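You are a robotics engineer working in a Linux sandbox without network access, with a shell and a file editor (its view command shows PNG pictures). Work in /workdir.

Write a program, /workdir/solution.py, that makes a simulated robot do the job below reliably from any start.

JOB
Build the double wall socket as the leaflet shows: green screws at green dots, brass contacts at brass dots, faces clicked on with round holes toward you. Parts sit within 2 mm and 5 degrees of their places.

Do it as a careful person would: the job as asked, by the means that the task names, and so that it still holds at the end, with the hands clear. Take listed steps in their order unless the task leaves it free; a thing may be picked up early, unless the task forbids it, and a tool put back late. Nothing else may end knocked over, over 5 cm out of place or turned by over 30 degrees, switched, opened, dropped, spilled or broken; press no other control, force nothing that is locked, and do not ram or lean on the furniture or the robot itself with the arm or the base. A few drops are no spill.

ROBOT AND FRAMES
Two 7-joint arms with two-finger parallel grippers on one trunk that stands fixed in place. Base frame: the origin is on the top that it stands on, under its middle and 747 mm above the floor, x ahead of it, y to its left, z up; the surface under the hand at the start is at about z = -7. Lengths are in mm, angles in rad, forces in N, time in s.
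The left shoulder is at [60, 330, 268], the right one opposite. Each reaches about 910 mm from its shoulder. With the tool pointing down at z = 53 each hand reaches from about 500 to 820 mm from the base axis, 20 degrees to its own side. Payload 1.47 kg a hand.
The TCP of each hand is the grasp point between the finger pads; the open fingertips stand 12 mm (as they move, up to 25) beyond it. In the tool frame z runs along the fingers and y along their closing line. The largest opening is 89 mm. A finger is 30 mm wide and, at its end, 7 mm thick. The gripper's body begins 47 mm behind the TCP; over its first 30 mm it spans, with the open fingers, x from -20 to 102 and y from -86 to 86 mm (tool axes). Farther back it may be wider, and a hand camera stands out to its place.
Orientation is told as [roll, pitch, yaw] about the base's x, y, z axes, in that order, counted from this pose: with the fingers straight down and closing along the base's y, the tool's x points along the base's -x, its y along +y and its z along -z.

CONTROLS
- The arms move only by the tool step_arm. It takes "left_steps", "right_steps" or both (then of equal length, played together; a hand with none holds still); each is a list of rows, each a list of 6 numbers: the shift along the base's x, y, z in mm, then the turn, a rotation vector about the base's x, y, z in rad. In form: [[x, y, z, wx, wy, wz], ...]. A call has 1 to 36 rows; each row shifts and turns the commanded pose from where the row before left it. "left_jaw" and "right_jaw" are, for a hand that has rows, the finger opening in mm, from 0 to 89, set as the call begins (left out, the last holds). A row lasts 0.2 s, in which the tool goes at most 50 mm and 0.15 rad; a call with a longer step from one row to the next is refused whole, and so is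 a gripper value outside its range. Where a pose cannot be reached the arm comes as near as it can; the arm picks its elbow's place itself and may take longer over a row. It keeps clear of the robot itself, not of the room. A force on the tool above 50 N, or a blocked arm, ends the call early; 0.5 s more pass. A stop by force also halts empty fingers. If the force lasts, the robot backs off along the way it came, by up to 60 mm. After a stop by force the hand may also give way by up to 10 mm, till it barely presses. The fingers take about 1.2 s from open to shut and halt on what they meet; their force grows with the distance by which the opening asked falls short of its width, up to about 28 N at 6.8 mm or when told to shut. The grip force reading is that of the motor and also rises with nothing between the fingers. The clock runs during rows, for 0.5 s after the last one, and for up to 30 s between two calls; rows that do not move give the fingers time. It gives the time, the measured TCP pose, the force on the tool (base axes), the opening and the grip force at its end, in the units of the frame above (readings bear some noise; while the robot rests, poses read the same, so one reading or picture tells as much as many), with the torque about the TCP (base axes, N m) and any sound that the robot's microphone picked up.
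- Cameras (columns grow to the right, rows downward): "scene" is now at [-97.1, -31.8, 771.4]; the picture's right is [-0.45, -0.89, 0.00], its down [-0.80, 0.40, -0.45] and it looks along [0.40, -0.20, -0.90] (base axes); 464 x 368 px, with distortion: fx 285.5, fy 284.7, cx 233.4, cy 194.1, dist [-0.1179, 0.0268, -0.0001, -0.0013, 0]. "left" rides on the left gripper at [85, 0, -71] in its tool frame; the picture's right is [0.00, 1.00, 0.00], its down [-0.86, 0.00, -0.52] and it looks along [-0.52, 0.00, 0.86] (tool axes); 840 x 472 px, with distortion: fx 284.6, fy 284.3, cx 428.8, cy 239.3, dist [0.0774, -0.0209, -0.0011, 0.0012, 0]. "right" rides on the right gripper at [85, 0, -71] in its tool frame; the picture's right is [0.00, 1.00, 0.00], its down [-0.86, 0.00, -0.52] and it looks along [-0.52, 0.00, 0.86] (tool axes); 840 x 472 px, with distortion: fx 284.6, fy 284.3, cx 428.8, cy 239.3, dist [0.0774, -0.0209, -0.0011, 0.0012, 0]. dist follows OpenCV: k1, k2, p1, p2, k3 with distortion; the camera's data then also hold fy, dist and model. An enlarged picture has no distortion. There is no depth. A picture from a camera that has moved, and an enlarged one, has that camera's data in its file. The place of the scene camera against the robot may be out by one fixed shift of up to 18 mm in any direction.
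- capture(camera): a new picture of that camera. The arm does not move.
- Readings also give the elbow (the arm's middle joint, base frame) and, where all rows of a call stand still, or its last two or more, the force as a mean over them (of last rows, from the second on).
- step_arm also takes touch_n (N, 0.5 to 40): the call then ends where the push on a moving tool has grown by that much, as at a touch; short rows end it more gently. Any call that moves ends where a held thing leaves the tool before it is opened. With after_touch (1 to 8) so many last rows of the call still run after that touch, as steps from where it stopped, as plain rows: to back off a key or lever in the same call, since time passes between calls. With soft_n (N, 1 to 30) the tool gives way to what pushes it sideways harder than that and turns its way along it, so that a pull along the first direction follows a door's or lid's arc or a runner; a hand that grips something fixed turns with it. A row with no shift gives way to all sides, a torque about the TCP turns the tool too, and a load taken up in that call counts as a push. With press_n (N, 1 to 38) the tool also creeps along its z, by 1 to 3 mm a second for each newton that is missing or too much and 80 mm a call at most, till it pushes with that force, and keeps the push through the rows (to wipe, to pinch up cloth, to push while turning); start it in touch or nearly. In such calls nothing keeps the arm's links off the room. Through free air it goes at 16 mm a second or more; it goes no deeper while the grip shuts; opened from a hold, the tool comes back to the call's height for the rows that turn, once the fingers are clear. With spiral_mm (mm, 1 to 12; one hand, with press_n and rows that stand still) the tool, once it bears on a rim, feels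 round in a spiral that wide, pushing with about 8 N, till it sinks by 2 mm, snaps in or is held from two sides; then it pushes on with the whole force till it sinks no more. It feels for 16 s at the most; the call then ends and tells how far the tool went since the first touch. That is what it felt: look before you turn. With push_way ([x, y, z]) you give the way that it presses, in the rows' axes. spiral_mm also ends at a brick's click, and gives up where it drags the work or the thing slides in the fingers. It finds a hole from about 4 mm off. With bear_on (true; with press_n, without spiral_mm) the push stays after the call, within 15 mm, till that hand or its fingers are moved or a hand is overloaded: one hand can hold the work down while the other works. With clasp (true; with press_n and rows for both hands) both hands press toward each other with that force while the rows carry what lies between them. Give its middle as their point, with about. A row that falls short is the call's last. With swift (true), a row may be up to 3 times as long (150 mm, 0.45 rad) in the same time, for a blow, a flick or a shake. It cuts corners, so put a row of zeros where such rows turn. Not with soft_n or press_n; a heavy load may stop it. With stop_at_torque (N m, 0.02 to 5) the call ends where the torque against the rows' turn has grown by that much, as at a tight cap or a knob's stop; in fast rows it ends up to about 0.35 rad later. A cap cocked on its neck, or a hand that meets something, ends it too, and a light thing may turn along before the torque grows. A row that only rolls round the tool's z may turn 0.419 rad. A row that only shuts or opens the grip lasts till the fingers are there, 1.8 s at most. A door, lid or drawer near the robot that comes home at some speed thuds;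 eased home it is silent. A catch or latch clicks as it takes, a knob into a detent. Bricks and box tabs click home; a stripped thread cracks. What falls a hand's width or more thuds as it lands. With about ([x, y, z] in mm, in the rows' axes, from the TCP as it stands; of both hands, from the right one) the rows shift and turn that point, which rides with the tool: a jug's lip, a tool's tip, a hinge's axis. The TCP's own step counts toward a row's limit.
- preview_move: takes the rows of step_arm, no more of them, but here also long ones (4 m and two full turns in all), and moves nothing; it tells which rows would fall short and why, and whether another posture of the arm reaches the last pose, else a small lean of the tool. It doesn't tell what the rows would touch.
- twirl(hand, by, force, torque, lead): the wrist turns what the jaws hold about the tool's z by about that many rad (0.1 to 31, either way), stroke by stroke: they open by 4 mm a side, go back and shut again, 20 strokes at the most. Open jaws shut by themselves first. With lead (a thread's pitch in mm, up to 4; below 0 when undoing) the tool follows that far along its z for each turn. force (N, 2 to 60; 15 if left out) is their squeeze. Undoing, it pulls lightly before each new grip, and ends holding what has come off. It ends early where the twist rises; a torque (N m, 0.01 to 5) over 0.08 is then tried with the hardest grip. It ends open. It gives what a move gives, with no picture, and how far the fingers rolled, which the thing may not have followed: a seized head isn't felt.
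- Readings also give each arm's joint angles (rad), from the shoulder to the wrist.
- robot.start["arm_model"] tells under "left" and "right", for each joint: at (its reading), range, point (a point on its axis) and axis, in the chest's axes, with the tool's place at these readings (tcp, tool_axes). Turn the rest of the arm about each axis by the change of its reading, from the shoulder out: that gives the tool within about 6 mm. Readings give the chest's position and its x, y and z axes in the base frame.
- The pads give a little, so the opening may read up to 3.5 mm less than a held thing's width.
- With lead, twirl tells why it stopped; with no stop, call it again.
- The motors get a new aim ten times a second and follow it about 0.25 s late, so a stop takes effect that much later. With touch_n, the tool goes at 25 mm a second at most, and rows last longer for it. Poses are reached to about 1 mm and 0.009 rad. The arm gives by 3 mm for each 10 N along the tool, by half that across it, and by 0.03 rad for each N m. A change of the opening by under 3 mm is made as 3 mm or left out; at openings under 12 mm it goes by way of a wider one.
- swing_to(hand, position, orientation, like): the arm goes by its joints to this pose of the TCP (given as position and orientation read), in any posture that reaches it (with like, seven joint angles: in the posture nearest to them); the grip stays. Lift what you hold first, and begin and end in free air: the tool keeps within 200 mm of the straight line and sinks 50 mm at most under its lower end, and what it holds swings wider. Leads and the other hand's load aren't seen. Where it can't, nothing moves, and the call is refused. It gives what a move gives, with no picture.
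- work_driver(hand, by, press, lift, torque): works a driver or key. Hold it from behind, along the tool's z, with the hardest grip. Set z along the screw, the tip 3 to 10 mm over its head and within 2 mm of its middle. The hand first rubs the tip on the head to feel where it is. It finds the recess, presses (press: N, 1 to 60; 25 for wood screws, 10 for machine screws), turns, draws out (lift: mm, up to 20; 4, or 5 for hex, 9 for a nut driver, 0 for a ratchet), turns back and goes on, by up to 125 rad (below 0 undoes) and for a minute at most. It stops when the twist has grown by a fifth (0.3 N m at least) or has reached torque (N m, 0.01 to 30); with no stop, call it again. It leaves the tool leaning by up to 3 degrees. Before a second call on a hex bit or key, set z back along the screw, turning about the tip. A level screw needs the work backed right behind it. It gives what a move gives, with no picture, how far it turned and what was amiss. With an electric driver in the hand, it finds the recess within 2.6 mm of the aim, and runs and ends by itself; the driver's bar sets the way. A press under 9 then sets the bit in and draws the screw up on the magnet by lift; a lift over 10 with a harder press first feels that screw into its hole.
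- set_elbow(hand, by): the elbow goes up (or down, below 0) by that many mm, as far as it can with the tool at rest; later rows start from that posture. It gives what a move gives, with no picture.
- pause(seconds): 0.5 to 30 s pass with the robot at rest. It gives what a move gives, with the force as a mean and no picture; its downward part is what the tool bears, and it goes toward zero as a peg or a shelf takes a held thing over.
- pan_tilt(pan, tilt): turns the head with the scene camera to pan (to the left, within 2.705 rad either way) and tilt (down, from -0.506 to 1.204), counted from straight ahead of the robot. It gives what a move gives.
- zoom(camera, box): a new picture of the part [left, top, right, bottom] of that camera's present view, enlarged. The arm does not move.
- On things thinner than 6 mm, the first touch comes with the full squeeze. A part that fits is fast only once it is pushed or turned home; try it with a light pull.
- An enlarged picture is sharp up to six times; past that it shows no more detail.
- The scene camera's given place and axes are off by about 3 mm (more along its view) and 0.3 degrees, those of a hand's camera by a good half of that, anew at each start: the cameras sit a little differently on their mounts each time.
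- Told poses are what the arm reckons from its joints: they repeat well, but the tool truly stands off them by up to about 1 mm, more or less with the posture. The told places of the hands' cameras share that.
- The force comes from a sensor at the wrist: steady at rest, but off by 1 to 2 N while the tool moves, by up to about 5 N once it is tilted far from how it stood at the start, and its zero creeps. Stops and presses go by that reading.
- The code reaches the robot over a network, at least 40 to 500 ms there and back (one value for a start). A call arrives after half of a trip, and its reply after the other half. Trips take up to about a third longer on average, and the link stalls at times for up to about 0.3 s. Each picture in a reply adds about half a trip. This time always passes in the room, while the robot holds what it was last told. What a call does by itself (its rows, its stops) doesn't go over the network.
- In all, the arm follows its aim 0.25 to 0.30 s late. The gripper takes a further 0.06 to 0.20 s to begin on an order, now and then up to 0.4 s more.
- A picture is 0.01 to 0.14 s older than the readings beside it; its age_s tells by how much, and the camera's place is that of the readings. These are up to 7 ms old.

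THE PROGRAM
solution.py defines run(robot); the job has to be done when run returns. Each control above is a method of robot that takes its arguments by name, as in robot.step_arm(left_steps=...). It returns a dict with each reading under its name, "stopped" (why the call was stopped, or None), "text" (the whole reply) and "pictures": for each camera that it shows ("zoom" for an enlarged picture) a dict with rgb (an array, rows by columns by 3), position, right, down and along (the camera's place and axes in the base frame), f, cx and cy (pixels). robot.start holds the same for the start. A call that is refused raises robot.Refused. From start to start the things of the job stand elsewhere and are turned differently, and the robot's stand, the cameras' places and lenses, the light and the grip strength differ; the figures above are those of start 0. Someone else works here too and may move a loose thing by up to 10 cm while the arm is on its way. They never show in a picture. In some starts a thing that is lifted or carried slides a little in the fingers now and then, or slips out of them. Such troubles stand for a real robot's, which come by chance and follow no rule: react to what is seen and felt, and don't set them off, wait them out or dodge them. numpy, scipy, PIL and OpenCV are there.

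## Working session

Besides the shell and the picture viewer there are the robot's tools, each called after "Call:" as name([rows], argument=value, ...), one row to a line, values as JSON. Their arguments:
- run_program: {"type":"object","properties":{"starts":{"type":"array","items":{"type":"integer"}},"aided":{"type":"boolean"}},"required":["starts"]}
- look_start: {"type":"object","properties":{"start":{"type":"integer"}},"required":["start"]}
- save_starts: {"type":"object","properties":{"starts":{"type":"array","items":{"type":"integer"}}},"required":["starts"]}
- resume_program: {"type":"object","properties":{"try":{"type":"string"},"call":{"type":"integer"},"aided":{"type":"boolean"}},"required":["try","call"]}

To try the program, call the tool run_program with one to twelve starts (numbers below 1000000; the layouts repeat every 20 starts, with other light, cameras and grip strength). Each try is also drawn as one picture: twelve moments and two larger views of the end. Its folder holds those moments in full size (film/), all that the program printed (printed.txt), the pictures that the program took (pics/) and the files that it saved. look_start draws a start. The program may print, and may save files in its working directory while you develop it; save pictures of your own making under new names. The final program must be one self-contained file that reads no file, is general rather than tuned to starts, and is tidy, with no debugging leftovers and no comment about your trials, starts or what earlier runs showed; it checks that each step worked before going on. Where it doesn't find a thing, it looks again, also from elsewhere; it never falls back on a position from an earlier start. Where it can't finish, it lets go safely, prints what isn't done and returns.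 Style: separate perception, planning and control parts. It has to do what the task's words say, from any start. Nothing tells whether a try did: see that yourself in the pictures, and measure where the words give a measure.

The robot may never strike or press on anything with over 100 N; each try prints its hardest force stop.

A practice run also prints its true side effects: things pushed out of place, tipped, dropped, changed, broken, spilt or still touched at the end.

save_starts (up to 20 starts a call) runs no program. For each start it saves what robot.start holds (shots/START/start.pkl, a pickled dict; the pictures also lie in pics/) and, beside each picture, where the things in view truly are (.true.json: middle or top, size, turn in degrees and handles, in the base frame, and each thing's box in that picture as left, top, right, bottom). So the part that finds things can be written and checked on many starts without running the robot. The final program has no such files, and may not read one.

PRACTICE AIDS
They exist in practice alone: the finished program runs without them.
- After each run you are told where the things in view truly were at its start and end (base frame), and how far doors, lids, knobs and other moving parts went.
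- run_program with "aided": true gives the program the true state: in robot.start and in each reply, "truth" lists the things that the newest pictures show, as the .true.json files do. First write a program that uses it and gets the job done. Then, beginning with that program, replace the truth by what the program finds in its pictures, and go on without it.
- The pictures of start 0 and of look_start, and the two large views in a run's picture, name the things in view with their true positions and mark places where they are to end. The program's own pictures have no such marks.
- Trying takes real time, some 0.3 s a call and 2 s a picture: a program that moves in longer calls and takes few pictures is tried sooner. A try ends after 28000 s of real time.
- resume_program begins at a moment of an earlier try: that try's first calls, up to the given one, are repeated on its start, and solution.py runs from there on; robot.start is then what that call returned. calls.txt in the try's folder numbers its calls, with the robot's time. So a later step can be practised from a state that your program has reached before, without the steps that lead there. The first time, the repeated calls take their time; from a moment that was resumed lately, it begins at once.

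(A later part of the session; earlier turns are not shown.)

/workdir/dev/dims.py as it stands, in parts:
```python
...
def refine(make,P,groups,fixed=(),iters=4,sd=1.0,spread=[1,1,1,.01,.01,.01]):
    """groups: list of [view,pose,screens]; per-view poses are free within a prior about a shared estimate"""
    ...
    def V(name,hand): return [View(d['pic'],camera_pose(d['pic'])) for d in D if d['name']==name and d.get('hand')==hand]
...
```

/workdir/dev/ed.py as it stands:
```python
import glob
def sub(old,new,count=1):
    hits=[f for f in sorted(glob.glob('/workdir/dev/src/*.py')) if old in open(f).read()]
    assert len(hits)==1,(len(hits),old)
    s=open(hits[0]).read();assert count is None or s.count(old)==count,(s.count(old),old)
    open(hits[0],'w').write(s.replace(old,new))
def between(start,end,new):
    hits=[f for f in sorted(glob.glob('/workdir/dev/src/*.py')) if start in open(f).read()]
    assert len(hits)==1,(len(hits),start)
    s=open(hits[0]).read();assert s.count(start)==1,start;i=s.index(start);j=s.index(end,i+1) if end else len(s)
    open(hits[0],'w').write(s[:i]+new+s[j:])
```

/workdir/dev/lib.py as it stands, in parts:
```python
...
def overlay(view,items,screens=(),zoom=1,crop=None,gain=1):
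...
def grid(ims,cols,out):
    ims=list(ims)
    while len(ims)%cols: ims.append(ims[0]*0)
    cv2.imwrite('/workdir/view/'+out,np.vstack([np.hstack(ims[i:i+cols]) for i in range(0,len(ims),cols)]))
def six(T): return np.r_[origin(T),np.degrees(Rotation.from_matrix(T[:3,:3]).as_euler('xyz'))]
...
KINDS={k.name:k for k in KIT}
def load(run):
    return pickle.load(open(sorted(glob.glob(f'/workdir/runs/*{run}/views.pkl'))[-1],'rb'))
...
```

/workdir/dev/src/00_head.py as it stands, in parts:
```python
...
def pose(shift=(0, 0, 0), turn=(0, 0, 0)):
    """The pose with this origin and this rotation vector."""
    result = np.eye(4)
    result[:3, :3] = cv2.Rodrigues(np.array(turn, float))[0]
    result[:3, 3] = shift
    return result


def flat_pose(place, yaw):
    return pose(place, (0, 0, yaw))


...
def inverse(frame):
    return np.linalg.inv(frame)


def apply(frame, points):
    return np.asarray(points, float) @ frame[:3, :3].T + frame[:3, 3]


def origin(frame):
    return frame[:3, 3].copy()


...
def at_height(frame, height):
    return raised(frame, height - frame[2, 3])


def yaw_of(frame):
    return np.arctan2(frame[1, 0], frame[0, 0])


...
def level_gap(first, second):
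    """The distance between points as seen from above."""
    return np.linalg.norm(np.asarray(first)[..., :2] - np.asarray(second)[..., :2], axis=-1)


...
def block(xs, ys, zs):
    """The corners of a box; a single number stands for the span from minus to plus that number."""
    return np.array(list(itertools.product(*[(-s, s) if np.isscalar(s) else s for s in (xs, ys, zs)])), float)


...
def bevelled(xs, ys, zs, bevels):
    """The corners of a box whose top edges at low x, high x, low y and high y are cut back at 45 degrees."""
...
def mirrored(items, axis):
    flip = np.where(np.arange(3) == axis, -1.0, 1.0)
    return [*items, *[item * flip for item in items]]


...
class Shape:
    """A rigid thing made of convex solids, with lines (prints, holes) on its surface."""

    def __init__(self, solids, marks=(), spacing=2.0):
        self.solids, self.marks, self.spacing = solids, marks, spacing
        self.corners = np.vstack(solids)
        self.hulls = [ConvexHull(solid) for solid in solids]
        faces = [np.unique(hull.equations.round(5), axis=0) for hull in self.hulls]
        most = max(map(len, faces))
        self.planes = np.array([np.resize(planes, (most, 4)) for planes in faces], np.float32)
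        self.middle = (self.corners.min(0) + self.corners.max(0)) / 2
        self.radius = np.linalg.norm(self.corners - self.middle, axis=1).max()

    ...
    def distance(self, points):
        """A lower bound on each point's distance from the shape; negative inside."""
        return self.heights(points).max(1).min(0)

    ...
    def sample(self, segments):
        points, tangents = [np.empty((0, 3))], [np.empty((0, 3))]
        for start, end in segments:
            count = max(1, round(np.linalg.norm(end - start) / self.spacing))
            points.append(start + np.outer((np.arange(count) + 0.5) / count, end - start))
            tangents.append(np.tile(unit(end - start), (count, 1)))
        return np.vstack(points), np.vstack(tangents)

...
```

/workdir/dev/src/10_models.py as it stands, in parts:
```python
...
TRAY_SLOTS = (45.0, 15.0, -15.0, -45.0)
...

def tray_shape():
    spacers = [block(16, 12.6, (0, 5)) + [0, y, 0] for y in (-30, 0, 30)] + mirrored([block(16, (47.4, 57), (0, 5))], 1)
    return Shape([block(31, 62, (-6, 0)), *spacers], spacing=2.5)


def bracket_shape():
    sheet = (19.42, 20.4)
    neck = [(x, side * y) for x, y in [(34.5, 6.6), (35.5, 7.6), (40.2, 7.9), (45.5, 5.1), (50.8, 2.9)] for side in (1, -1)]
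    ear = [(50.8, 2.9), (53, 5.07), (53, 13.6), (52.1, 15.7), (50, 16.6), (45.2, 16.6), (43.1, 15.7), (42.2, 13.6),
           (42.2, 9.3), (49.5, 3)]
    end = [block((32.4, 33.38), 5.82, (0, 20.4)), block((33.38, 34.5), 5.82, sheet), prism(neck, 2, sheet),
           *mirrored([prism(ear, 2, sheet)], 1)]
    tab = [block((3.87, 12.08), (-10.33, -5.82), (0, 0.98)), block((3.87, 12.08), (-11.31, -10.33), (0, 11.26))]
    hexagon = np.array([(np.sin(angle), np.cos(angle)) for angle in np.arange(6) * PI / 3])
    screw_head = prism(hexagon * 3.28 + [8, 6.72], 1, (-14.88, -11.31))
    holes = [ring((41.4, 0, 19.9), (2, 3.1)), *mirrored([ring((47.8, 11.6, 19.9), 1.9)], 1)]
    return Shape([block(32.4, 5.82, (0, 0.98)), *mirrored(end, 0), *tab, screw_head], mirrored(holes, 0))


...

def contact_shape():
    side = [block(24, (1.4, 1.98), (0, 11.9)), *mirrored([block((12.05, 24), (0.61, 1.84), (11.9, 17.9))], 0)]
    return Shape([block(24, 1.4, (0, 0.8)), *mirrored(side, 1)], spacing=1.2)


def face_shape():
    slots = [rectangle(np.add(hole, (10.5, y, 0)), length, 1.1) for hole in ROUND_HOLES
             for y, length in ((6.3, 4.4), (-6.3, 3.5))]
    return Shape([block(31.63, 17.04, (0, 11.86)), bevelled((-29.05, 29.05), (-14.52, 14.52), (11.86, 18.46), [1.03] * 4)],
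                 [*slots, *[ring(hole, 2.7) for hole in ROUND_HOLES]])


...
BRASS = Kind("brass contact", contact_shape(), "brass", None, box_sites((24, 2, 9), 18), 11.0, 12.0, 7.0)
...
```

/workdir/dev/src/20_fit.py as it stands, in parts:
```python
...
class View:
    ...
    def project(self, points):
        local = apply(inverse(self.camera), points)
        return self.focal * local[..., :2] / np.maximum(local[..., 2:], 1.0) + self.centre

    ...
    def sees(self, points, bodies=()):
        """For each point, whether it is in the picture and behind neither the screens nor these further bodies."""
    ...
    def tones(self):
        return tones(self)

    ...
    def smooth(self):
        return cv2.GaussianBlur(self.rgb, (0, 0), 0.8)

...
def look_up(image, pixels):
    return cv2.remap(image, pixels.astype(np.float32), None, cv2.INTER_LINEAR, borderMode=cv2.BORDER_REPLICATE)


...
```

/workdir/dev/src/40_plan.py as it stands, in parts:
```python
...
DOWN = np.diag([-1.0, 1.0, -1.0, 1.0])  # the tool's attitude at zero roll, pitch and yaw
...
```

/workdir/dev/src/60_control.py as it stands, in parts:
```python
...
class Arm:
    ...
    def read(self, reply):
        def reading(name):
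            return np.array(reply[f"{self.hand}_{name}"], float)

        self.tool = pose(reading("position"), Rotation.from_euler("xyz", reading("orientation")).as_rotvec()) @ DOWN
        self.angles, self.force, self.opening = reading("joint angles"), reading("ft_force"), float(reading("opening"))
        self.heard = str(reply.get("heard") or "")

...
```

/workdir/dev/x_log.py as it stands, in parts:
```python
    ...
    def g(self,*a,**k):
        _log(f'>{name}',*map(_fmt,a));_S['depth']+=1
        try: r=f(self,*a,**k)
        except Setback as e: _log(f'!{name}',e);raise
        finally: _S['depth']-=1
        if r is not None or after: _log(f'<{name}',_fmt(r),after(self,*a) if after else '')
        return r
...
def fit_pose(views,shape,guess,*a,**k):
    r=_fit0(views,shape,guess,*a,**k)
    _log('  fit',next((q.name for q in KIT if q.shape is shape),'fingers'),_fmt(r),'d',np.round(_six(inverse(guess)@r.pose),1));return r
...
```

```bash
cd /workdir/dev; cat > t_dims.py <<'E'
from dims import *
import re
def tray(p):
    sp=[block(p.b,15-p.g,(0,p.h))+[0,y,0] for y in(-30,0,30)]+mirrored([block(p.b,(45+p.g,p.e),(0,p.h))],1)
    return Shape([block(p.X,p.Y,(-p.T,0)),*sp],spacing=2.5)
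G=[];C=[];B=[]
for s in (8,7,10,12,19):
    o=load(f'017_start{s}');L=open(f'../runs/017_start{s}/log.txt').read().split('\n')
    jz=np.median([t[1][2,3] for d in o[50:] for t in d['things'] if t[0]=='jig'])
    for i,l in enumerate(L):
        if '>confirm' in l and 'contact' in l and 'fit tray' in L[i+1]:
            n=int(re.search(r'v(\d+)',L[i+1])[1]);T=[t[1] for t in o[n+1]['things'] if t[0]=='tray'][0]
            c=np.array(eval(re.search(r'fit(\[.*?\])',L[i+3])[1]))
            G.append([V(o[n]),T,[(BRASS.shape,t[1]) for t in o[n+1]['things'] if 'contact' in t[0]]]);C.append((V(o[n+1]),c,jz,o[n]['hand']))
P,sh=refine(tray,dict(X=31,Y=62,T=6,b=16.6,g=3.3,h=5,e=57.5),G,('Y',),6)
print(np.array([g[3].pose[2,3]-c[2] for g,c in zip(G,C)]),[c[3][0] for c in C])
G2=[[v,flat_pose((*(c[:2]*.5+.5*min((apply(g[3].pose,(0,y,0)) for y in TRAY_SLOTS),key=lambda p:level_gap(p,c))[:2]),g[3].pose[2,3]),np.radians(c[5])),[(sh,g[3].pose)]] for g,(v,c,jz,h) in zip(G,C)]
P,cs=refine(contact,dict(L=24,w=2,wi=1.4,h=11.9,H=17.9,p0=12,a=.6,b=2.04),G2,(),7,spread=[1,1,.02,.002,.002,.01])
print(np.array([six(inverse(g[3].pose)@h[3].pose)[0]*np.sign(g[3].pose[:3,0]@(origin(g[0].camera)-origin(g[3].pose))) for g,h in zip(G,G2)]))
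grid([overlay(h[0],[(cs,h[3].pose),(sh,g[3].pose)],crop=(330,900),gain=1.4) for g,h in list(zip(G,G2))[0:20:4]],5,'a.png')
E
python3 t_dims.py
```

```text
{'X': 31.07, 'Y': 62.0, 'T': 5.17, 'b': 16.61, 'g': 3.46, 'h': 6.06, 'e': 56.84}
support [0.64 0.61 0.55 0.52 0.52 0.62 0.58 0.67 0.56 0.6  0.61 0.56 0.53 0.52 0.61 0.53 0.55 0.52 0.38 0.35 0.37 0.39]
 mean [ 257.11 -147.46   -1.05    0.04   -0.66  109.08] sd [ 20.32 124.12   3.14   0.27   1.6   83.9 ]
[-6.31 -6.87 -6.74 -6.45 -6.22 -5.96 -6.39 -5.53 -5.99 -6.06 -5.79 -6.23 -6.   -6.04 -6.25 -6.1  -5.89 -5.95 -0.06  0.46 -0.1  -0.24] ['l', 'l', 'l', 'l', 'l', 'l', 'l', 'l', 'l', 'l', 'l', 'l', 'l', 'l', 'l', 'l', 'l', 'l', 'l', 'l', 'l', 'r']
{'L': 24.07, 'w': 2.05, 'wi': 1.41, 'h': 11.07, 'H': 17.34, 'p0': 12.2, 'a': 0.56, 'b': 2.01}
support [0.79 0.8  0.74 0.78 0.79 0.79 0.81 0.79 0.82 0.81 0.83 0.71 0.77 0.83 0.8  0.83 0.81 0.74 0.36 0.68 0.64 0.72]
 mean [ 256.57 -150.31   -1.05    0.01    0.    109.08] sd [ 20.97 130.41   3.14   0.03   0.    83.85]
[ 0.23 -0.    0.28  0.07  0.14  0.27  0.29  0.38  0.2   0.25 -0.75 -0.9  -1.03 -0.94  0.22 -0.88 -0.93 -0.86 -0.35 -0.45  0.26 -1.06]
```

View /workdir/view/a.png

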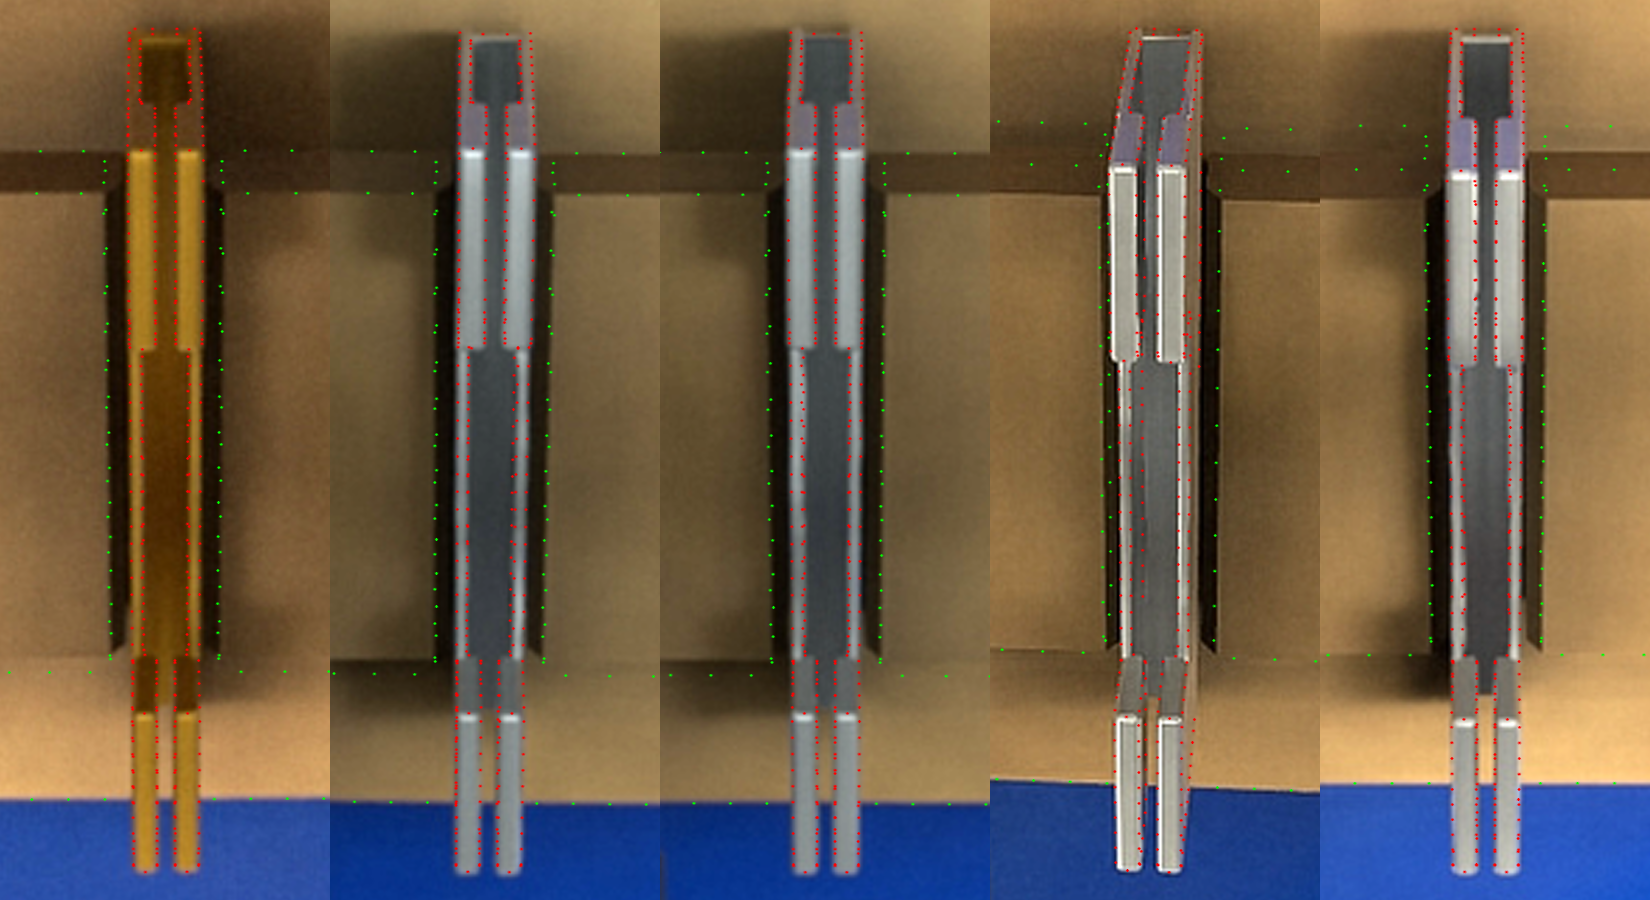

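```bash
cd /workdir/dev; python3 - <<'E'
s=open('t_dims.py').read()
s=s.replace("sp=[block(p.b,15-p.g,(0,p.h))+[0,y,0] for y in(-30,0,30)]+mirrored([block(p.b,(45+p.g,p.e),(0,p.h))],1)","sp=[bevelled((-p.b,p.b),(p.g-15,15-p.g),(0,p.h),(0,0,p.c,p.c))+[0,y,0] for y in(-30,0,30)]+mirrored([bevelled((-p.b,p.b),(45+p.g,p.e),(0,p.h),(0,0,p.c,0))],1)")
s=s.replace("G.append([V(o[n]),T,","T=at_height(flat_pose(origin(T),yaw_of(T)),jz-6);T=fit_pose([V(o[n])],tray(NS(**TP)),T,(3,3,.3,.002,.002,.02)).pose\n            G.append([V(o[n]),T,")
s=s.replace("G=[];","TP=dict(X=31,Y=62,T=6,b=16.1,g=2.3,c=1.1,h=6,e=57);G=[];").replace("dict(X=31,Y=62,T=6,b=16.6,g=3.3,h=5,e=57.5),G,('Y',),6)","TP,G,('Y',),6,spread=[1,1,.5,.002,.002,.01])")
s=s.replace("grid([overlay(h[0]","grid([overlay(g[0],[(sh,g[3].pose)],crop=(800,450),gain=1.3) for g in G[1::6]],2,'a.png')#")
open('t_dims.py','w').write(s)
E
python3 t_dims.py
```

```text
{'X': 31.62, 'Y': 62.0, 'T': 1.82, 'b': 16.11, 'g': 2.35, 'c': 1.1, 'h': 5.99, 'e': 56.86}
support [0.66 0.66 0.59 0.59 0.51 0.46 0.6  0.68 0.61 0.61 0.67 0.66 0.62 0.58 0.67 0.66 0.65 0.6  0.69 0.65 0.6  0.64]
 mean [ 257.55 -147.71   -2.28    0.03   -0.02  109.09] sd [ 21.47 124.55   2.72   0.06   0.03  83.83]
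[-6.29 -6.78 -6.62 -6.32 -6.35 -5.99 -6.26 -5.57 -5.89 -5.93 -6.36 -6.46 -6.35 -6.26 -6.3  -6.41 -6.01 -5.96 -6.68 -6.29 -6.36 -6.34] ['l', 'l', 'l', 'l', 'l', 'l', 'l', 'l', 'l', 'l', 'l', 'l', 'l', 'l', 'l', 'l', 'l', 'l', 'l', 'l', 'l', 'r']
{'L': 24.07, 'w': 2.05, 'wi': 1.42, 'h': 11.25, 'H': 17.52, 'p0': 12.2, 'a': 0.56, 'b': 2.01}
support [0.79 0.8  0.75 0.77 0.79 0.78 0.82 0.78 0.82 0.82 0.83 0.71 0.77 0.84 0.81 0.83 0.81 0.73 0.79 0.77 0.73 0.79]
 mean [ 257.1  -150.4    -2.28    0.02    0.    109.08] sd [ 21.86 130.48   2.72   0.03   0.    83.85]
[-0.1  -0.39 -0.1  -0.22 -0.16 -2.42 -0.04  0.02 -0.04 -0.1   0.03 -0.03 -0.15 -0.03 -0.1  -0.04 -0.01  0.05 -0.17 -0.28 -0.23  0.13]
```

View /workdir/view/a.png

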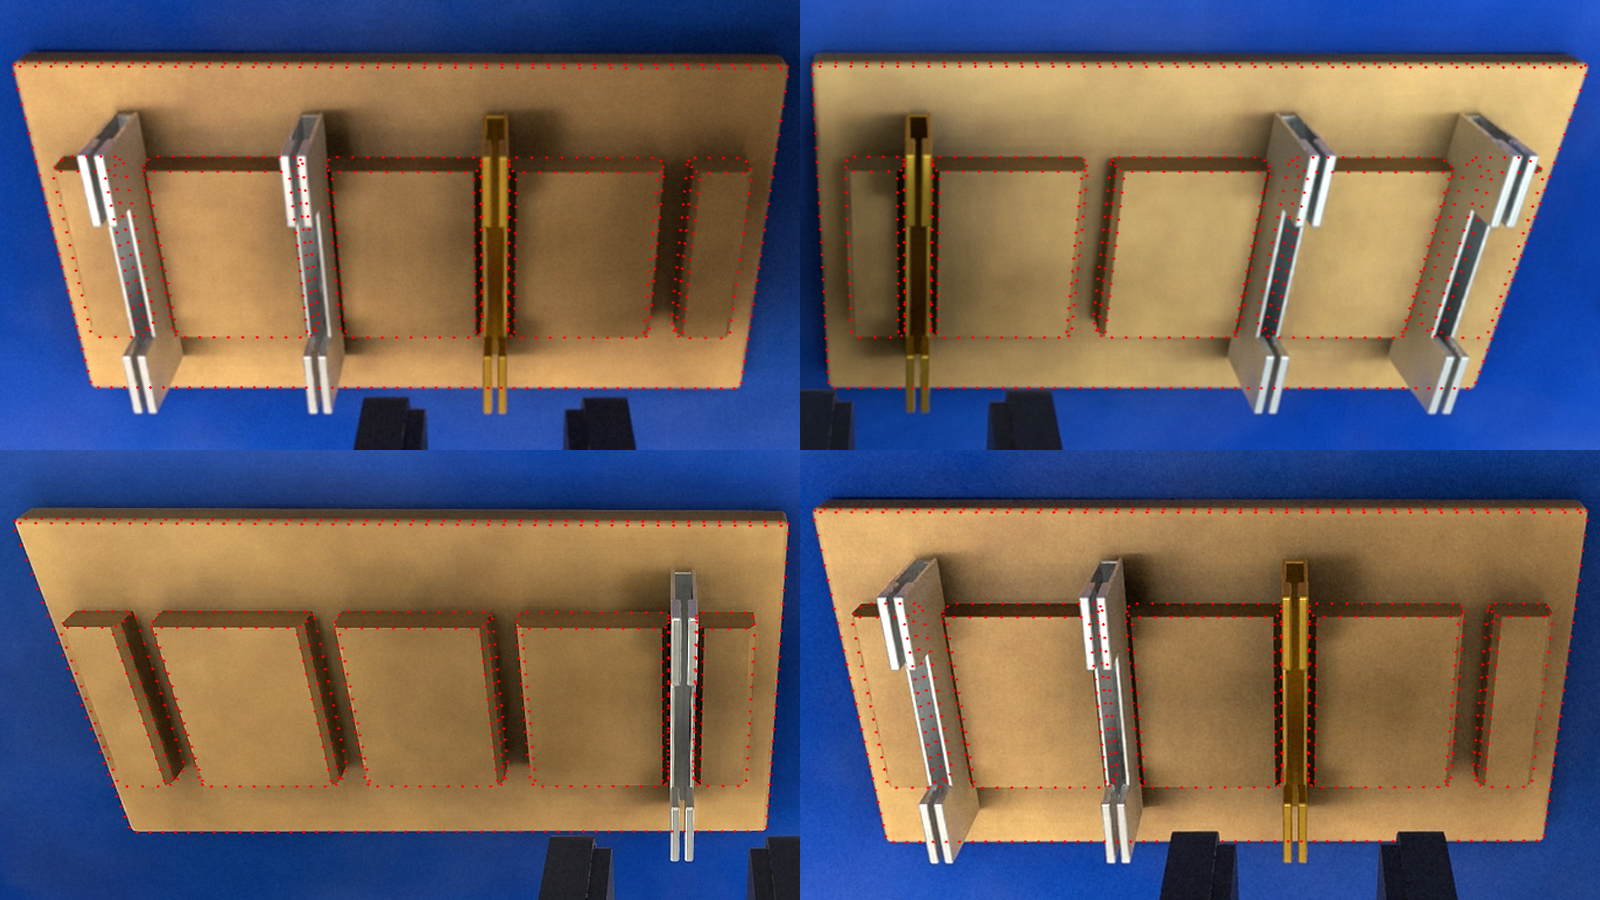

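```bash
cd /workdir/dev; python3 - <<'E'
from ed import *
between("def tray_shape():","def bracket_shape",'''def tray_shape():
    spacers = [bevelled((-16.1, 16.1), (y + 2.35, end), (0, 6), (0, 0, 1.1, bevel))
               for y, end, bevel in ((-15, 12.65, 1.1), (15, 42.65, 1.1), (45, 56.9, 0))]
    return Shape([block(31.6, 62, (-5.8, 0)), spacers[0], *mirrored(spacers[1:], 1)], spacing=2.5)


''')
between("def contact_shape():","def face_shape",'''def contact_shape():
    side = [block(24.05, (1.42, 2.03), (0, 11.3)), *mirrored([block((12.2, 24.05), (0.56, 2.03), (11.3, 17.5))], 0)]
    return Shape([block(24.05, 1.42, (0, 0.6)), *mirrored(side, 1)], spacing=3.0, fewest=4)


''')
sub("def __init__(self, solids, marks=(), spacing=2.0):\n        self.solids, self.marks, self.spacing = solids, marks, spacing","def __init__(self, solids, marks=(), spacing=2.0, fewest=1):\n        self.solids, self.marks = solids, marks\n        self.spacing, self.fewest = spacing, fewest  # of the points on each line")
sub("count = max(1, round(np.linalg.norm(end - start) / self.spacing))","count = max(self.fewest, round(np.linalg.norm(end - start) / self.spacing))")
E
cat > t_held.py <<'E'
from lib import *
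import re
for s in (8,7,10,12,19):
    o=load(f'017_start{s}');L=open(f'../runs/017_start{s}/log.txt').read().split('\n')
    jz=np.median([t[1][2,3] for d in o[50:] for t in d['things'] if t[0]=='jig']);first=False
    for i,l in enumerate(L):
        if '<feel False' in l: tz=eval(re.search(r'tool (\[.*?\])',l)[1])[2];first=True
        if '>measure_grip' in l and 'contact' in l and first:
            first=False;n=int(re.search(r'v(\d+)',l)[1]);v=V(o[n]);T=o[n]['tool'];gz=tz-(jz-6.3);out=[]
            for dz,sp in((0,(1.2,.3,.4,.006,.02,.006)),(2,(3,.3,3,.006,.1,.006)),(-2,(3,.3,3,.006,.1,.006))):
                f=fit_pose([v],BRASS.shape,T@pose((0,0,gz+dz))@DOWN,sp,axes=T,trials=300);g=inverse(T)@f.pose@DOWN
                out.append(f"x{g[0,3]:5.2f} y{g[1,3]:5.2f} dz{g[2,3]-gz:5.2f} p{six(g)[4]:5.1f} s{f.support:.2f}")
            print(s,n,' | '.join(out),f.count)
E
python3 t_held.py
```

```text
8 53 x-1.20 y-0.19 dz-0.07 p -0.2 s0.55 | x-1.72 y-0.19 dz 0.44 p -0.7 s0.56 | x-1.36 y-0.19 dz 0.04 p -0.4 s0.55 213
8 57 x-1.68 y-0.11 dz-0.15 p -0.1 s0.59 | x-1.93 y-0.11 dz 0.05 p -0.4 s0.59 | x-1.61 y-0.11 dz-0.31 p -0.2 s0.59 212
8 61 x-2.59 y-0.05 dz-0.22 p -0.3 s0.55 | x-2.91 y-0.05 dz 0.03 p -0.6 s0.56 | x-2.56 y-0.05 dz-0.37 p -0.4 s0.56 218
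8 77 x-1.42 y-0.15 dz 0.03 p  0.4 s0.53 | x-2.27 y-0.15 dz 0.93 p -0.1 s0.56 | x-1.90 y-0.15 dz 0.52 p  0.2 s0.55 207
7 70 x-1.48 y 0.52 dz-0.25 p -0.1 s0.56 | x-1.13 y 0.51 dz-0.78 p  0.0 s0.58 | x-0.88 y 0.51 dz-1.06 p  0.2 s0.57 204
7 82 x-0.30 y 0.27 dz-0.10 p -0.2 s0.58 | x-0.21 y 0.27 dz-0.23 p -0.2 s0.58 | x 0.11 y 0.27 dz-0.63 p  0.0 s0.58 205
7 86 x-1.00 y 0.20 dz-0.09 p  0.0 s0.52 | x-1.13 y 0.21 dz 0.02 p -0.1 s0.52 | x-0.84 y 0.20 dz-0.32 p  0.1 s0.53 208
7 90 x-1.60 y 0.05 dz-0.26 p  0.0 s0.52 | x-1.26 y 0.05 dz-0.75 p  0.1 s0.54 | x-0.97 y 0.04 dz-1.08 p  0.3 s0.53 219
10 62 x-1.03 y-0.19 dz 0.09 p  1.2 s0.58 | x-1.43 y-0.19 dz 0.75 p  1.4 s0.61 | x-1.13 y-0.19 dz 0.39 p  1.6 s0.61 206
10 66 x-0.12 y 0.03 dz 0.10 p  1.2 s0.60 | x-0.25 y 0.03 dz 0.72 p  2.0 s0.64 | x 0.17 y 0.03 dz 0.29 p  2.2 s0.64 225
10 70 x 0.21 y 0.09 dz 0.10 p  1.3 s0.64 | x 0.10 y 0.09 dz 0.51 p  2.0 s0.66 | x 0.59 y 0.09 dz 0.01 p  2.3 s0.66 222
10 74 x-2.44 y-0.38 dz-0.03 p  2.2 s0.60 | x-2.27 y-0.38 dz-0.11 p  2.8 s0.63 | x-1.95 y-0.38 dz-0.47 p  3.0 s0.62 204
12 60 x-1.62 y 0.01 dz-0.19 p  0.4 s0.60 | x-1.37 y 0.02 dz-0.51 p  0.6 s0.60 | x-1.13 y 0.02 dz-0.79 p  0.7 s0.60 216
12 64 x-3.30 y-0.19 dz-0.08 p  1.2 s0.56 | x-2.90 y-0.19 dz-0.25 p  2.9 s0.60 | x-2.59 y-0.19 dz-0.59 p  3.1 s0.60 211
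12 68 x-1.31 y 0.20 dz-0.21 p -0.3 s0.56 | x-1.21 y 0.20 dz-0.45 p -0.5 s0.58 | x-0.85 y 0.21 dz-0.86 p -0.2 s0.57 198
12 72 x-0.36 y-0.05 dz 0.05 p  0.4 s0.56 | x 0.23 y-0.06 dz-0.17 p  2.6 s0.61 | x 1.21 y-0.05 dz-1.13 p  4.1 s0.61 211
19 49 x-2.32 y-0.03 dz-0.13 p  0.6 s0.47 | x-3.93 y-0.01 dz-0.06 p -3.2 s0.56 | x-3.51 y-0.02 dz-0.50 p -2.9 s0.56 222
19 56 x-2.59 y 0.26 dz-0.35 p -0.6 s0.54 | x-3.30 y 0.26 dz 0.21 p -2.5 s0.57 | x-3.00 y 0.26 dz-0.16 p -2.3 s0.56 208
19 60 x-3.93 y 0.30 dz-0.28 p  0.6 s0.45 | x-3.86 y 0.25 dz-0.65 p -3.3 s0.50 | x-3.40 y 0.24 dz-1.14 p -2.9 s0.48 206
19 67 x-2.93 y-0.12 dz-0.37 p -0.3 s0.55 | x-4.04 y-0.11 dz 0.36 p -3.4 s0.61 | x-3.78 y-0.11 dz 0.06 p -3.2 s0.61 212
19 75 x 0.05 y-0.09 dz 0.06 p -0.2 s0.51 | x-3.01 y-0.05 dz 5.58 p  0.0 s0.63 | x-2.66 y-0.06 dz 5.20 p  0.2 s0.62 217
```

```bash
cd /workdir; sed -n '/<survey/,$p' runs/017_start3/log.txt | grep -v ">measure\|>feel\|  fit" | cut -c1-250 | (head -18; echo; grep -A8 ">take" | head -12); echo; sed -n '/>install face/,$p' runs/017_start12/log.txt | grep  "looks face\|fit face\|>take\|>stage\|!conf" | cut -c1-170 | head -30; grep -B8 "stage back" runs/017_start12/log.txt | tail -2 | cut -c1-170; grep -A8 ">lay_down" runs/017_start19/log.txt | grep "PREV\|STOP" | head; grep -h "STOP\|REFUSED\|HEARD" runs/017*/log.txt | cut -c1-200
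```

```text
  86  116.0 v36  <survey None table -11.3 missing [] leaflets [[676.0, -666.0, -6.0, 0.0, 0.0, 11.46], [424.0, 192.0, -6.0, 0.0, 0.0, -6.88], [382.0, -744.0, -11.28, 0.0, 0.0, 11.46]]
        jig@[296.4, 48.8, 0.72, 0.0, 0.0, 11.59]
        tray@[306.91, -151.0, -2.76, -2.91, -1.49, 11.51]
        bracket@[274.41, 214.45, -10.72, 0.0, -0.0, 22.51]
        brass contact@[298.21, -109.17, -5.36, -0.0, -0.0, 11.77]
        brass contact@[304.47, -138.35, -3.89, -0.0, -0.0, 11.84]
        tinned contact@[309.89, -167.01, -1.46, -0.0, -0.0, 11.92]
        tinned contact@[315.88, -196.58, -2.48, -0.0, -0.0, 11.81]
        wall plate@[228.85, -412.63, 7.99, -0.0, 0.0, 138.72]
        bracket@[238.35, 326.04, -9.28, -0.0, -0.0, -167.7]
        back@[159.8, 118.97, -10.81, -0.0, 0.0, -73.12]
        back@[206.37, 404.84, -10.06, -0.0, 0.0, -105.29]
        face@[140.99, -400.78, -10.89, -0.0, -0.0, -155.85]
        face@[366.18, 458.95, -11.35, 0.0, -0.0, 92.03]
  86  116.0 v36  >install bracket(0, 26.0, 0)
  86  116.0 v36   >attempt bracket(0, 26.0, 0)
  86  116.0 v36    >stage wall plate@[228.85, -412.63, 7.99, -0.0, 0.0, 138.72] [296.4, 48.8, 26.92, 0.0, 0.0, 11.59]
  86  116.0 v36     >take right wall plate@[228.85, -412.63, 7.99, -0.0, 0.0, 138.72] tool[224.07, -408.43, 37.13, -0.0, -15.0, 138.72] w21.4 o35.4 c-0.64 ->[110.0, -140.0, -11.28, 0.0, 0.0, -33.41]


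 254  477.4 v73    >take left face@[290.68, 584.32, -2.77, -0.0, -0.0, -178.28] tool[290.68, 584.32, 24.4, 0.0, 0.0, 1.72] w34 o44.0 c-1.88 ->[333.38, 247.45, 23.0, -0.25
 260  498.1 v74        fit face fit[291.71, 583.02, -2.81, 0.11, 0.22, -178.48] s0.83 n387 d [-1.   1.3 -0.   0.1  0.2 -0.2]
 260  498.1 v74        fit face fit[291.72, 583.02, -2.83, -0.13, -0.23, 1.52] s0.67 n387 d [ 1.  -1.3 -0.1 -0.1 -0.2 -0.2]
 260  498.1 v74        looks face False light:0.54 warm:0.07 table:0.00 mark 0.62
 261  498.1 v75        fit face fit[291.62, 582.95, -2.72, 0.08, 0.22, -178.49] s0.85 n387 d [-0.9  1.4  0.   0.1  0.2 -0.2]
 261  498.1 v75        fit face fit[291.63, 582.95, -2.74, -0.11, -0.24, 1.51] s0.68 n387 d [ 0.9 -1.4  0.  -0.1 -0.2 -0.2]
 261  498.1 v75        looks face False light:0.52 warm:0.07 table:0.00 mark 0.57
 261  498.1 v75      !confirm a face is no longer where it was
 263  502.6 v75    >stage wall plate@[199.36, -122.72, 8.3, 0.27, 12.07, 55.0] [328.88, 221.5, 35.01, -0.25, -0.06, -9.08]
 263  502.6 v75     >take left wall plate@[199.36, -122.72, 8.3, 0.27, 12.07, 55.0] tool[202.65, -118.24, 34.31, 0.27, 12.07, 55.0] w21.4 o35.4 c-1.83 ->[120.0, 70.0, -2.
 288  564.5 v80       fit face fit[291.6, 582.6, -2.64, -0.31, -0.17, 1.43] s0.68 n441 d [-2.5  1.9 -0.1 -0.3 -0.2  1.4]
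 288  564.5 v80       fit face fit[291.6, 582.6, -2.7, 0.25, 0.13, -178.56] s0.83 n440 d [ 2.5 -1.9 -0.1  0.2  0.1  1.4]
 288  564.5 v80       looks face False light:0.49 warm:0.02 table:0.02 mark 1.00
 289  564.5 v81       fit face fit[287.57, 574.29, 35.49, -114.4, -0.36, 1.55] s0.29 n244 d [ -5.3 -17.2  -4.8   0.    5.6   2.1]
 290  564.5 v82       fit face fit[287.61, 574.29, 35.51, 114.41, 0.32, -178.45] s0.29 n244 d [ 5.3 17.2 -4.9 -0.  -5.6  2.2]
 291  564.5 v83       fit face fit[291.59, 582.7, 9.18, -179.6, -0.25, -178.61] s0.93 n153 d [ 4.5  4.   6.7  0.4  0.2 -1.4]
 291  564.5 v83       looks face False light:0.50 warm:0.02 table:0.02 mark -0.42
 292  564.5 v84       fit face fit[291.39, 578.76, 15.04, 91.18, 0.5, -178.61] s0.56 n297 d [ 0.7  0.6 11.3  1.2  1.4 -0.5]
 292  564.5 v84       looks face False light:0.29 warm:0.02 table:0.10 mark 0.00
 293  564.5 v85       fit face fit[291.41, 578.76, 14.97, -91.19, -0.47, 1.42] s0.57 n299 d [-0.7 -0.5 11.3 -1.2 -1.4 -0.5]
 293  564.5 v85       looks face False light:0.29 warm:0.02 table:0.10 mark 0.00
 294  564.5 v86       fit face fit[320.82, 583.31, -2.77, -0.37, 0.2, 1.35] s0.27 n457 d [ 0.7  2.6 -0.2 -0.4  0.2  1.4]
 294  564.5 v86       fit face fit[321.43, 583.33, -2.73, 0.34, -0.2, -178.65] s0.33 n457 d [-1.3 -2.6 -0.2  0.3 -0.2  1.4]
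 294  564.5 v86       looks face False light:0.32 warm:0.01 table:0.46 mark 0.50
 295  564.5 v87       fit face fit[315.75, 575.49, 21.43, -114.97, 0.54, 1.14] s0.13 n259 d [-1.6 -4.5  1.2 -0.5 -8.1 -3.1]
 302  584.9 v89        fit face fit[279.59, -218.12, 13.17, -106.38, -0.15, 70.22] s0.31 n263 d [-3.9  4.9  0.4  8.  -2.4 -1.3]
 302  584.9 v89        looks face False light:0.46 warm:0.00 table:0.21 mark 0.39
 303  584.9 v90        fit face fit[279.58, -218.76, 12.55, 106.36, 0.42, -109.72] s0.32 n263 d [ 4.5 -5.6  0.5 -8.   2.4 -1.5]
 303  584.9 v90        looks face False light:0.45 warm:0.00 table:0.22 mark -0.40
 308  600.9 v92        fit face fit[131.59, 8.32, 6.97, 105.68, 0.03, 170.94] s0.53 n227 d [  4.5 -12.2  -0.7  -8.7  -1.4   0.6]
 145  237.4 v52   >attempt back(0, -26.0, 1.5)
 145  237.4 v52    >stage back@[214.46, 481.76, -2.08, 0.0, 0.0, 46.96] [323.58, 195.96, 10.44, 0.2, 0.03, -8.69]
 274  579.7 v78      HEARD snap
 301  634.8 v81      HEARD snap
```

```bash
cd /workdir; sed -n '/>lay_down/,$p' runs/017_start3/log.txt | grep -v ">measure\|>feel\|  fit" | cut -c1-300 | head -24; cd dev; cat > t_tone.py <<'E'
from lib import *
import collections
for run in sorted(glob.glob('../runs/017*')):
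    o=pickle.load(open(run+'/views.pkl','rb'));R=collections.defaultdict(list)
    for i,d in enumerate(o[:-1]):
        old=[(n,p) for n,p,s in d['things']]
        new=[(n,p) for n,p,s in o[i+1]['things']]
        if d['f']<500: continue
        v=V(d);th=new if len(new)>len(old) else old
        r,g,b=cv2.split(v.smooth);tb=v.tones['table']>.9
        if tb.mean()<.01: continue
        ref=np.median(v.smooth[tb],0);R['table'].append(ref)
        for n,p in th:
            sh=KINDS[n].shape;P=sh.surface;P=P[(sh.distance(P+[0,0,.3])>.25)];P=apply(p,P)
            P=P[v.sees(P,[(KINDS[m].shape,q) for m,q in th])]
            if len(P)>25:
                c=np.median(look_up(v.smooth,v.project(P)[None])[0],0);R[n].append(((c[0]-c[2])/(c[0]+c[2]+10),c.mean()/ref[2],c.mean()))
    print(run[-8:],'table',np.percentile(R.pop('table'),[5,50,95],axis=0).round().tolist())
    for n,x in R.items():
        x=np.array(x);print(f'   {n[:8]:8s} n{len(x):3d} warmth',np.percentile(x[:,0],[0,10,50,90,100]),'level',np.percentile(x[:,1],[0,10,50,90,100]))
E
python3 t_tone.py
```

```text
  96  138.7 v37     >lay_down .
  96  138.7 v37      >carry_over .
  96  138.7 v37       >travel [115.31, -143.5, 69.86, 180.0, 15.0, 146.59] (56, 3) .
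  98  145.2 v37       <travel True 
  98  145.2 v37       >swing [115.3, -143.55, 69.9, -179.99, 14.98, 146.57] [ 1.5 -0.6  0.   3.1 -0.3  0.8 -0.9]
  99  146.6 v37       <swing None tool [115.3, -143.4, 70.2, 0.11, -15.01, -33.4] off [0. 0. 0.] F [-0.2 -0.3 -0.9] o 21.6
  99  146.6 v37      <carry_over [110.0, -140.0, -11.28, 0.0, 0.0, -33.41] 
 100  146.6 v38      <measure_grip [13.77, 0.09, 26.7, 179.59, -16.5, 179.93] 
 101  152.6 v38      <feel True tool [114.1, -143.5, 19.1, 0.29, -16.39, -33.58] off [-0.48 -0.1   0.01] F [ 0.1 -0.9  0.2] o 21.6
 101  152.6 v38      >let_go
 103  155.7 v38    >take right bracket@[274.41, 214.45, -10.72, 0.0, -0.0, 22.51] tool[279.23, 202.81, 17.46, 0.0, -0.0, 22.51] w4.6 o20.6 c-1.06 ->[291.18, 74.27, 0.72, 0.0, 0.0, 11.59]
 104  157.0 v38     >travel [279.23, 202.81, 69.46, 180.0, 0.0, -157.49]
 104  157.0 v38     <travel False 
 104  157.0 v38     !take the right hand finds no way to a bracket
 104  157.0 v38    !attempt the right hand finds no way to a bracket
 104  157.0 v38   >free_hand
 106  160.4 v38   >attempt bracket(0, 26.0, 0)
 106  160.4 v38    >take right bracket@[274.41, 214.45, -10.72, 0.0, -0.0, 22.51] tool[279.23, 202.81, 17.46, -0.0, 0.0, -157.49] w4.6 o20.6 c-1.06 ->[291.18, 74.27, 0.72, 0.0, 0.0, 11.59]
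 107  161.4 v38     >travel [279.23, 202.81, 69.46, -180.0, -0.0, 22.51]
 107  161.4 v38     <travel False 
 107  161.4 v38     !take the right hand finds no way to a bracket
 107  161.4 v38    !attempt the right hand finds no way to a bracket
 107  161.4 v38   >free_hand
 109  164.9 v38   >attempt bracket(0, 26.0, 0)
_start10 table [[16.0, 44.0, 98.0], [28.0, 61.0, 130.0], [36.0, 71.0, 148.0]]
   jig      n 12 warmth [-0.01 -0.01 -0.    0.02  0.02] level [0.63 0.65 0.7  0.9  0.92]
   tray     n 16 warmth [0.33 0.34 0.34 0.35 0.35] level [0.72 0.75 0.96 1.03 1.07]
   bracket  n 25 warmth [0.33 0.35 0.39 0.41 0.41] level [0.72 0.73 0.92 1.05 1.11]
   back     n 16 warmth [0.07 0.09 0.11 0.12 0.12] level [0.28 0.28 0.33 0.53 0.54]
   face     n  8 warmth [0.16 0.16 0.18 0.19 0.19] level [0.88 0.91 1.3  1.6  1.74]
   tinned c n 11 warmth [0.03 0.04 0.06 0.11 0.15] level [0.49 0.5  0.83 1.54 1.55]
   wall pla n  6 warmth [0.06 0.06 0.07 0.07 0.07] level [1.77 1.79 1.92 2.06 2.08]
   brass co n  7 warmth [0.52 0.53 0.55 0.65 0.74] level [0.34 0.35 0.44 0.53 0.6 ]
_start12 table [[22.0, 53.0, 119.0], [32.0, 72.0, 159.0], [42.0, 86.0, 187.0]]
   jig      n 13 warmth [-0.05 -0.04 -0.02 -0.02 -0.02] level [0.58 0.63 0.66 0.86 1.2 ]
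   tray     n 23 warmth [0.26 0.27 0.28 0.33 0.34] level [0.57 0.69 0.96 1.11 1.19]
   back     n 22 warmth [0.02 0.05 0.09 0.12 0.13] level [0.14 0.19 0.3  0.48 0.56]
   face     n  7 warmth [0.03 0.05 0.16 0.17 0.17] level [0.9  0.92 1.09 1.38 1.39]
   wall pla n  6 warmth [0.02 0.03 0.05 0.05 0.05] level [0.97 1.09 1.46 1.68 1.76]
   bracket  n 26 warmth [0.1  0.26 0.36 0.39 0.39] level [0.62 0.69 0.81 1.09 1.31]
   brass co n 10 warmth [0.54 0.57 0.62 0.7  0.73] level [0.16 0.17 0.31 0.38 0.39]
   tinned c n  6 warmth [0.01 0.01 0.05 0.11 0.12] level [0.4  0.42 0.54 0.59 0.6 ]
_start19 table [[20.0, 49.0, 109.0], [28.0, 62.0, 135.0], [34.0, 72.0, 158.0]]
   jig      n 16 warmth [-0.03 -0.03 -0.02  0.    0.01] level [0.61 0.63 0.68 0.81 1.03]
   wall pla n  5 warmth [0.03 0.04 0.05 0.05 0.05] level [1.53 1.56 1.64 1.67 1.67]
   bracket  n 32 warmth [0.28 0.33 0.37 0.39 0.4 ] level [0.7  0.74 0.96 1.16 1.27]
   back     n 27 warmth [0.04 0.08 0.1  0.12 0.14] level [0.2  0.22 0.31 0.51 0.53]
   face     n  2 warmth [0.15 0.15 0.16 0.17 0.17] level [1.44 1.45 1.48 1.51 1.52]
   tray     n 13 warmth [0.3  0.3  0.31 0.33 0.33] level [0.72 0.75 0.91 0.97 1.14]
   brass co n  5 warmth [0.59 0.6  0.63 0.64 0.65] level [0.21 0.21 0.27 0.4  0.41]
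   tinned c n  9 warmth [-0.08 -0.03  0.02  0.04  0.04] level [0.37 0.38 0.49 0.63 0.83]
7_start3 table [[22.0, 53.0, 121.0], [30.0, 66.0, 152.0], [53.0, 108.0, 237.0]]
   jig      n  2 warmth [-0.04 -0.04 -0.04 -0.04 -0.04] level [0.9  0.9  0.91 0.92 0.92]
   tray     n  5 warmth [0.28 0.28 0.28 0.28 0.28] level [0.92 0.93 0.96 0.97 0.97]
   bracket  n  4 warmth [0.32 0.32 0.34 0.36 0.37] level [0.82 0.84 0.92 1.01 1.04]
   wall pla n  4 warmth [0.03 0.03 0.04 0.04 0.04] level [1.49 1.53 1.65 1.7  1.71]
   back     n  2 warmth [0.05 0.05 0.05 0.06 0.06] level [0.46 0.48 0.54 0.61 0.63]
   face     n  3 warmth [0.11 0.12 0.14 0.14 0.14] level [1.42 1.42 1.44 1.49 1.5 ]
7_start7 table [[12.0, 40.0, 98.0], [22.0, 55.0, 124.0], [31.0, 70.0, 154.0]]
   jig      n 11 warmth [-0.08 -0.07 -0.05 -0.01 -0.01] level [0.54 0.6  0.62 0.84 0.99]
   tray     n 43 warmth [0.25 0.26 0.29 0.31 0.49] level [0.5  0.53 0.78 0.98 1.23]
   back     n 17 warmth [0.01 0.03 0.06 0.09 0.11] level [0.18 0.18 0.27 0.49 0.52]
   face     n 11 warmth [0.06 0.07 0.1  0.15 0.15] level [1.45 1.45 1.56 1.77 1.79]
   bracket  n 23 warmth [0.26 0.28 0.32 0.39 0.41] level [0.57 0.63 0.89 1.1  1.17]
   wall pla n  2 warmth [0.05 0.05 0.05 0.05 0.06] level [1.62 1.63 1.67 1.7  1.71]
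   brass co n 18 warmth [-0.1  -0.06  0.1   0.57  0.65] level [0.23 0.24 0.53 0.75 1.  ]
   tinned c n  8 warmth [-0.09 -0.07 -0.02  0.01  0.03] level [0.42 0.47 0.54 0.77 0.77]
7_start8 table [[17.0, 44.0, 102.0], [26.0, 59.0, 131.0], [34.0, 69.0, 153.0]]
   jig      n 10 warmth [-0.05 -0.04 -0.01  0.    0.02] level [0.59 0.6  0.65 1.01 1.06]
   tray     n 19 warmth [0.3  0.31 0.33 0.35 0.35] level [0.57 0.64 0.96 1.07 1.58]
   bracket  n 22 warmth [0.31 0.32 0.38 0.39 0.41] level [0.69 0.72 0.91 1.08 1.16]
   back     n 15 warmth [0.03 0.06 0.11 0.12 0.14] level [0.21 0.21 0.28 0.55 0.59]
   wall pla n  6 warmth [0.04 0.04 0.04 0.07 0.07] level [1.3  1.48 1.66 1.7  1.74]
   face     n  3 warmth [0.12 0.13 0.17 0.18 0.18] level [1.27 1.28 1.31 1.46 1.5 ]
   brass co n  9 warmth [0.51 0.56 0.63 0.68 0.7 ] level [0.23 0.25 0.37 0.67 0.83]
   tinned c n  8 warmth [-0.52 -0.51  0.04  0.09  0.13] level [0.4  0.42 0.62 0.78 0.83]
```

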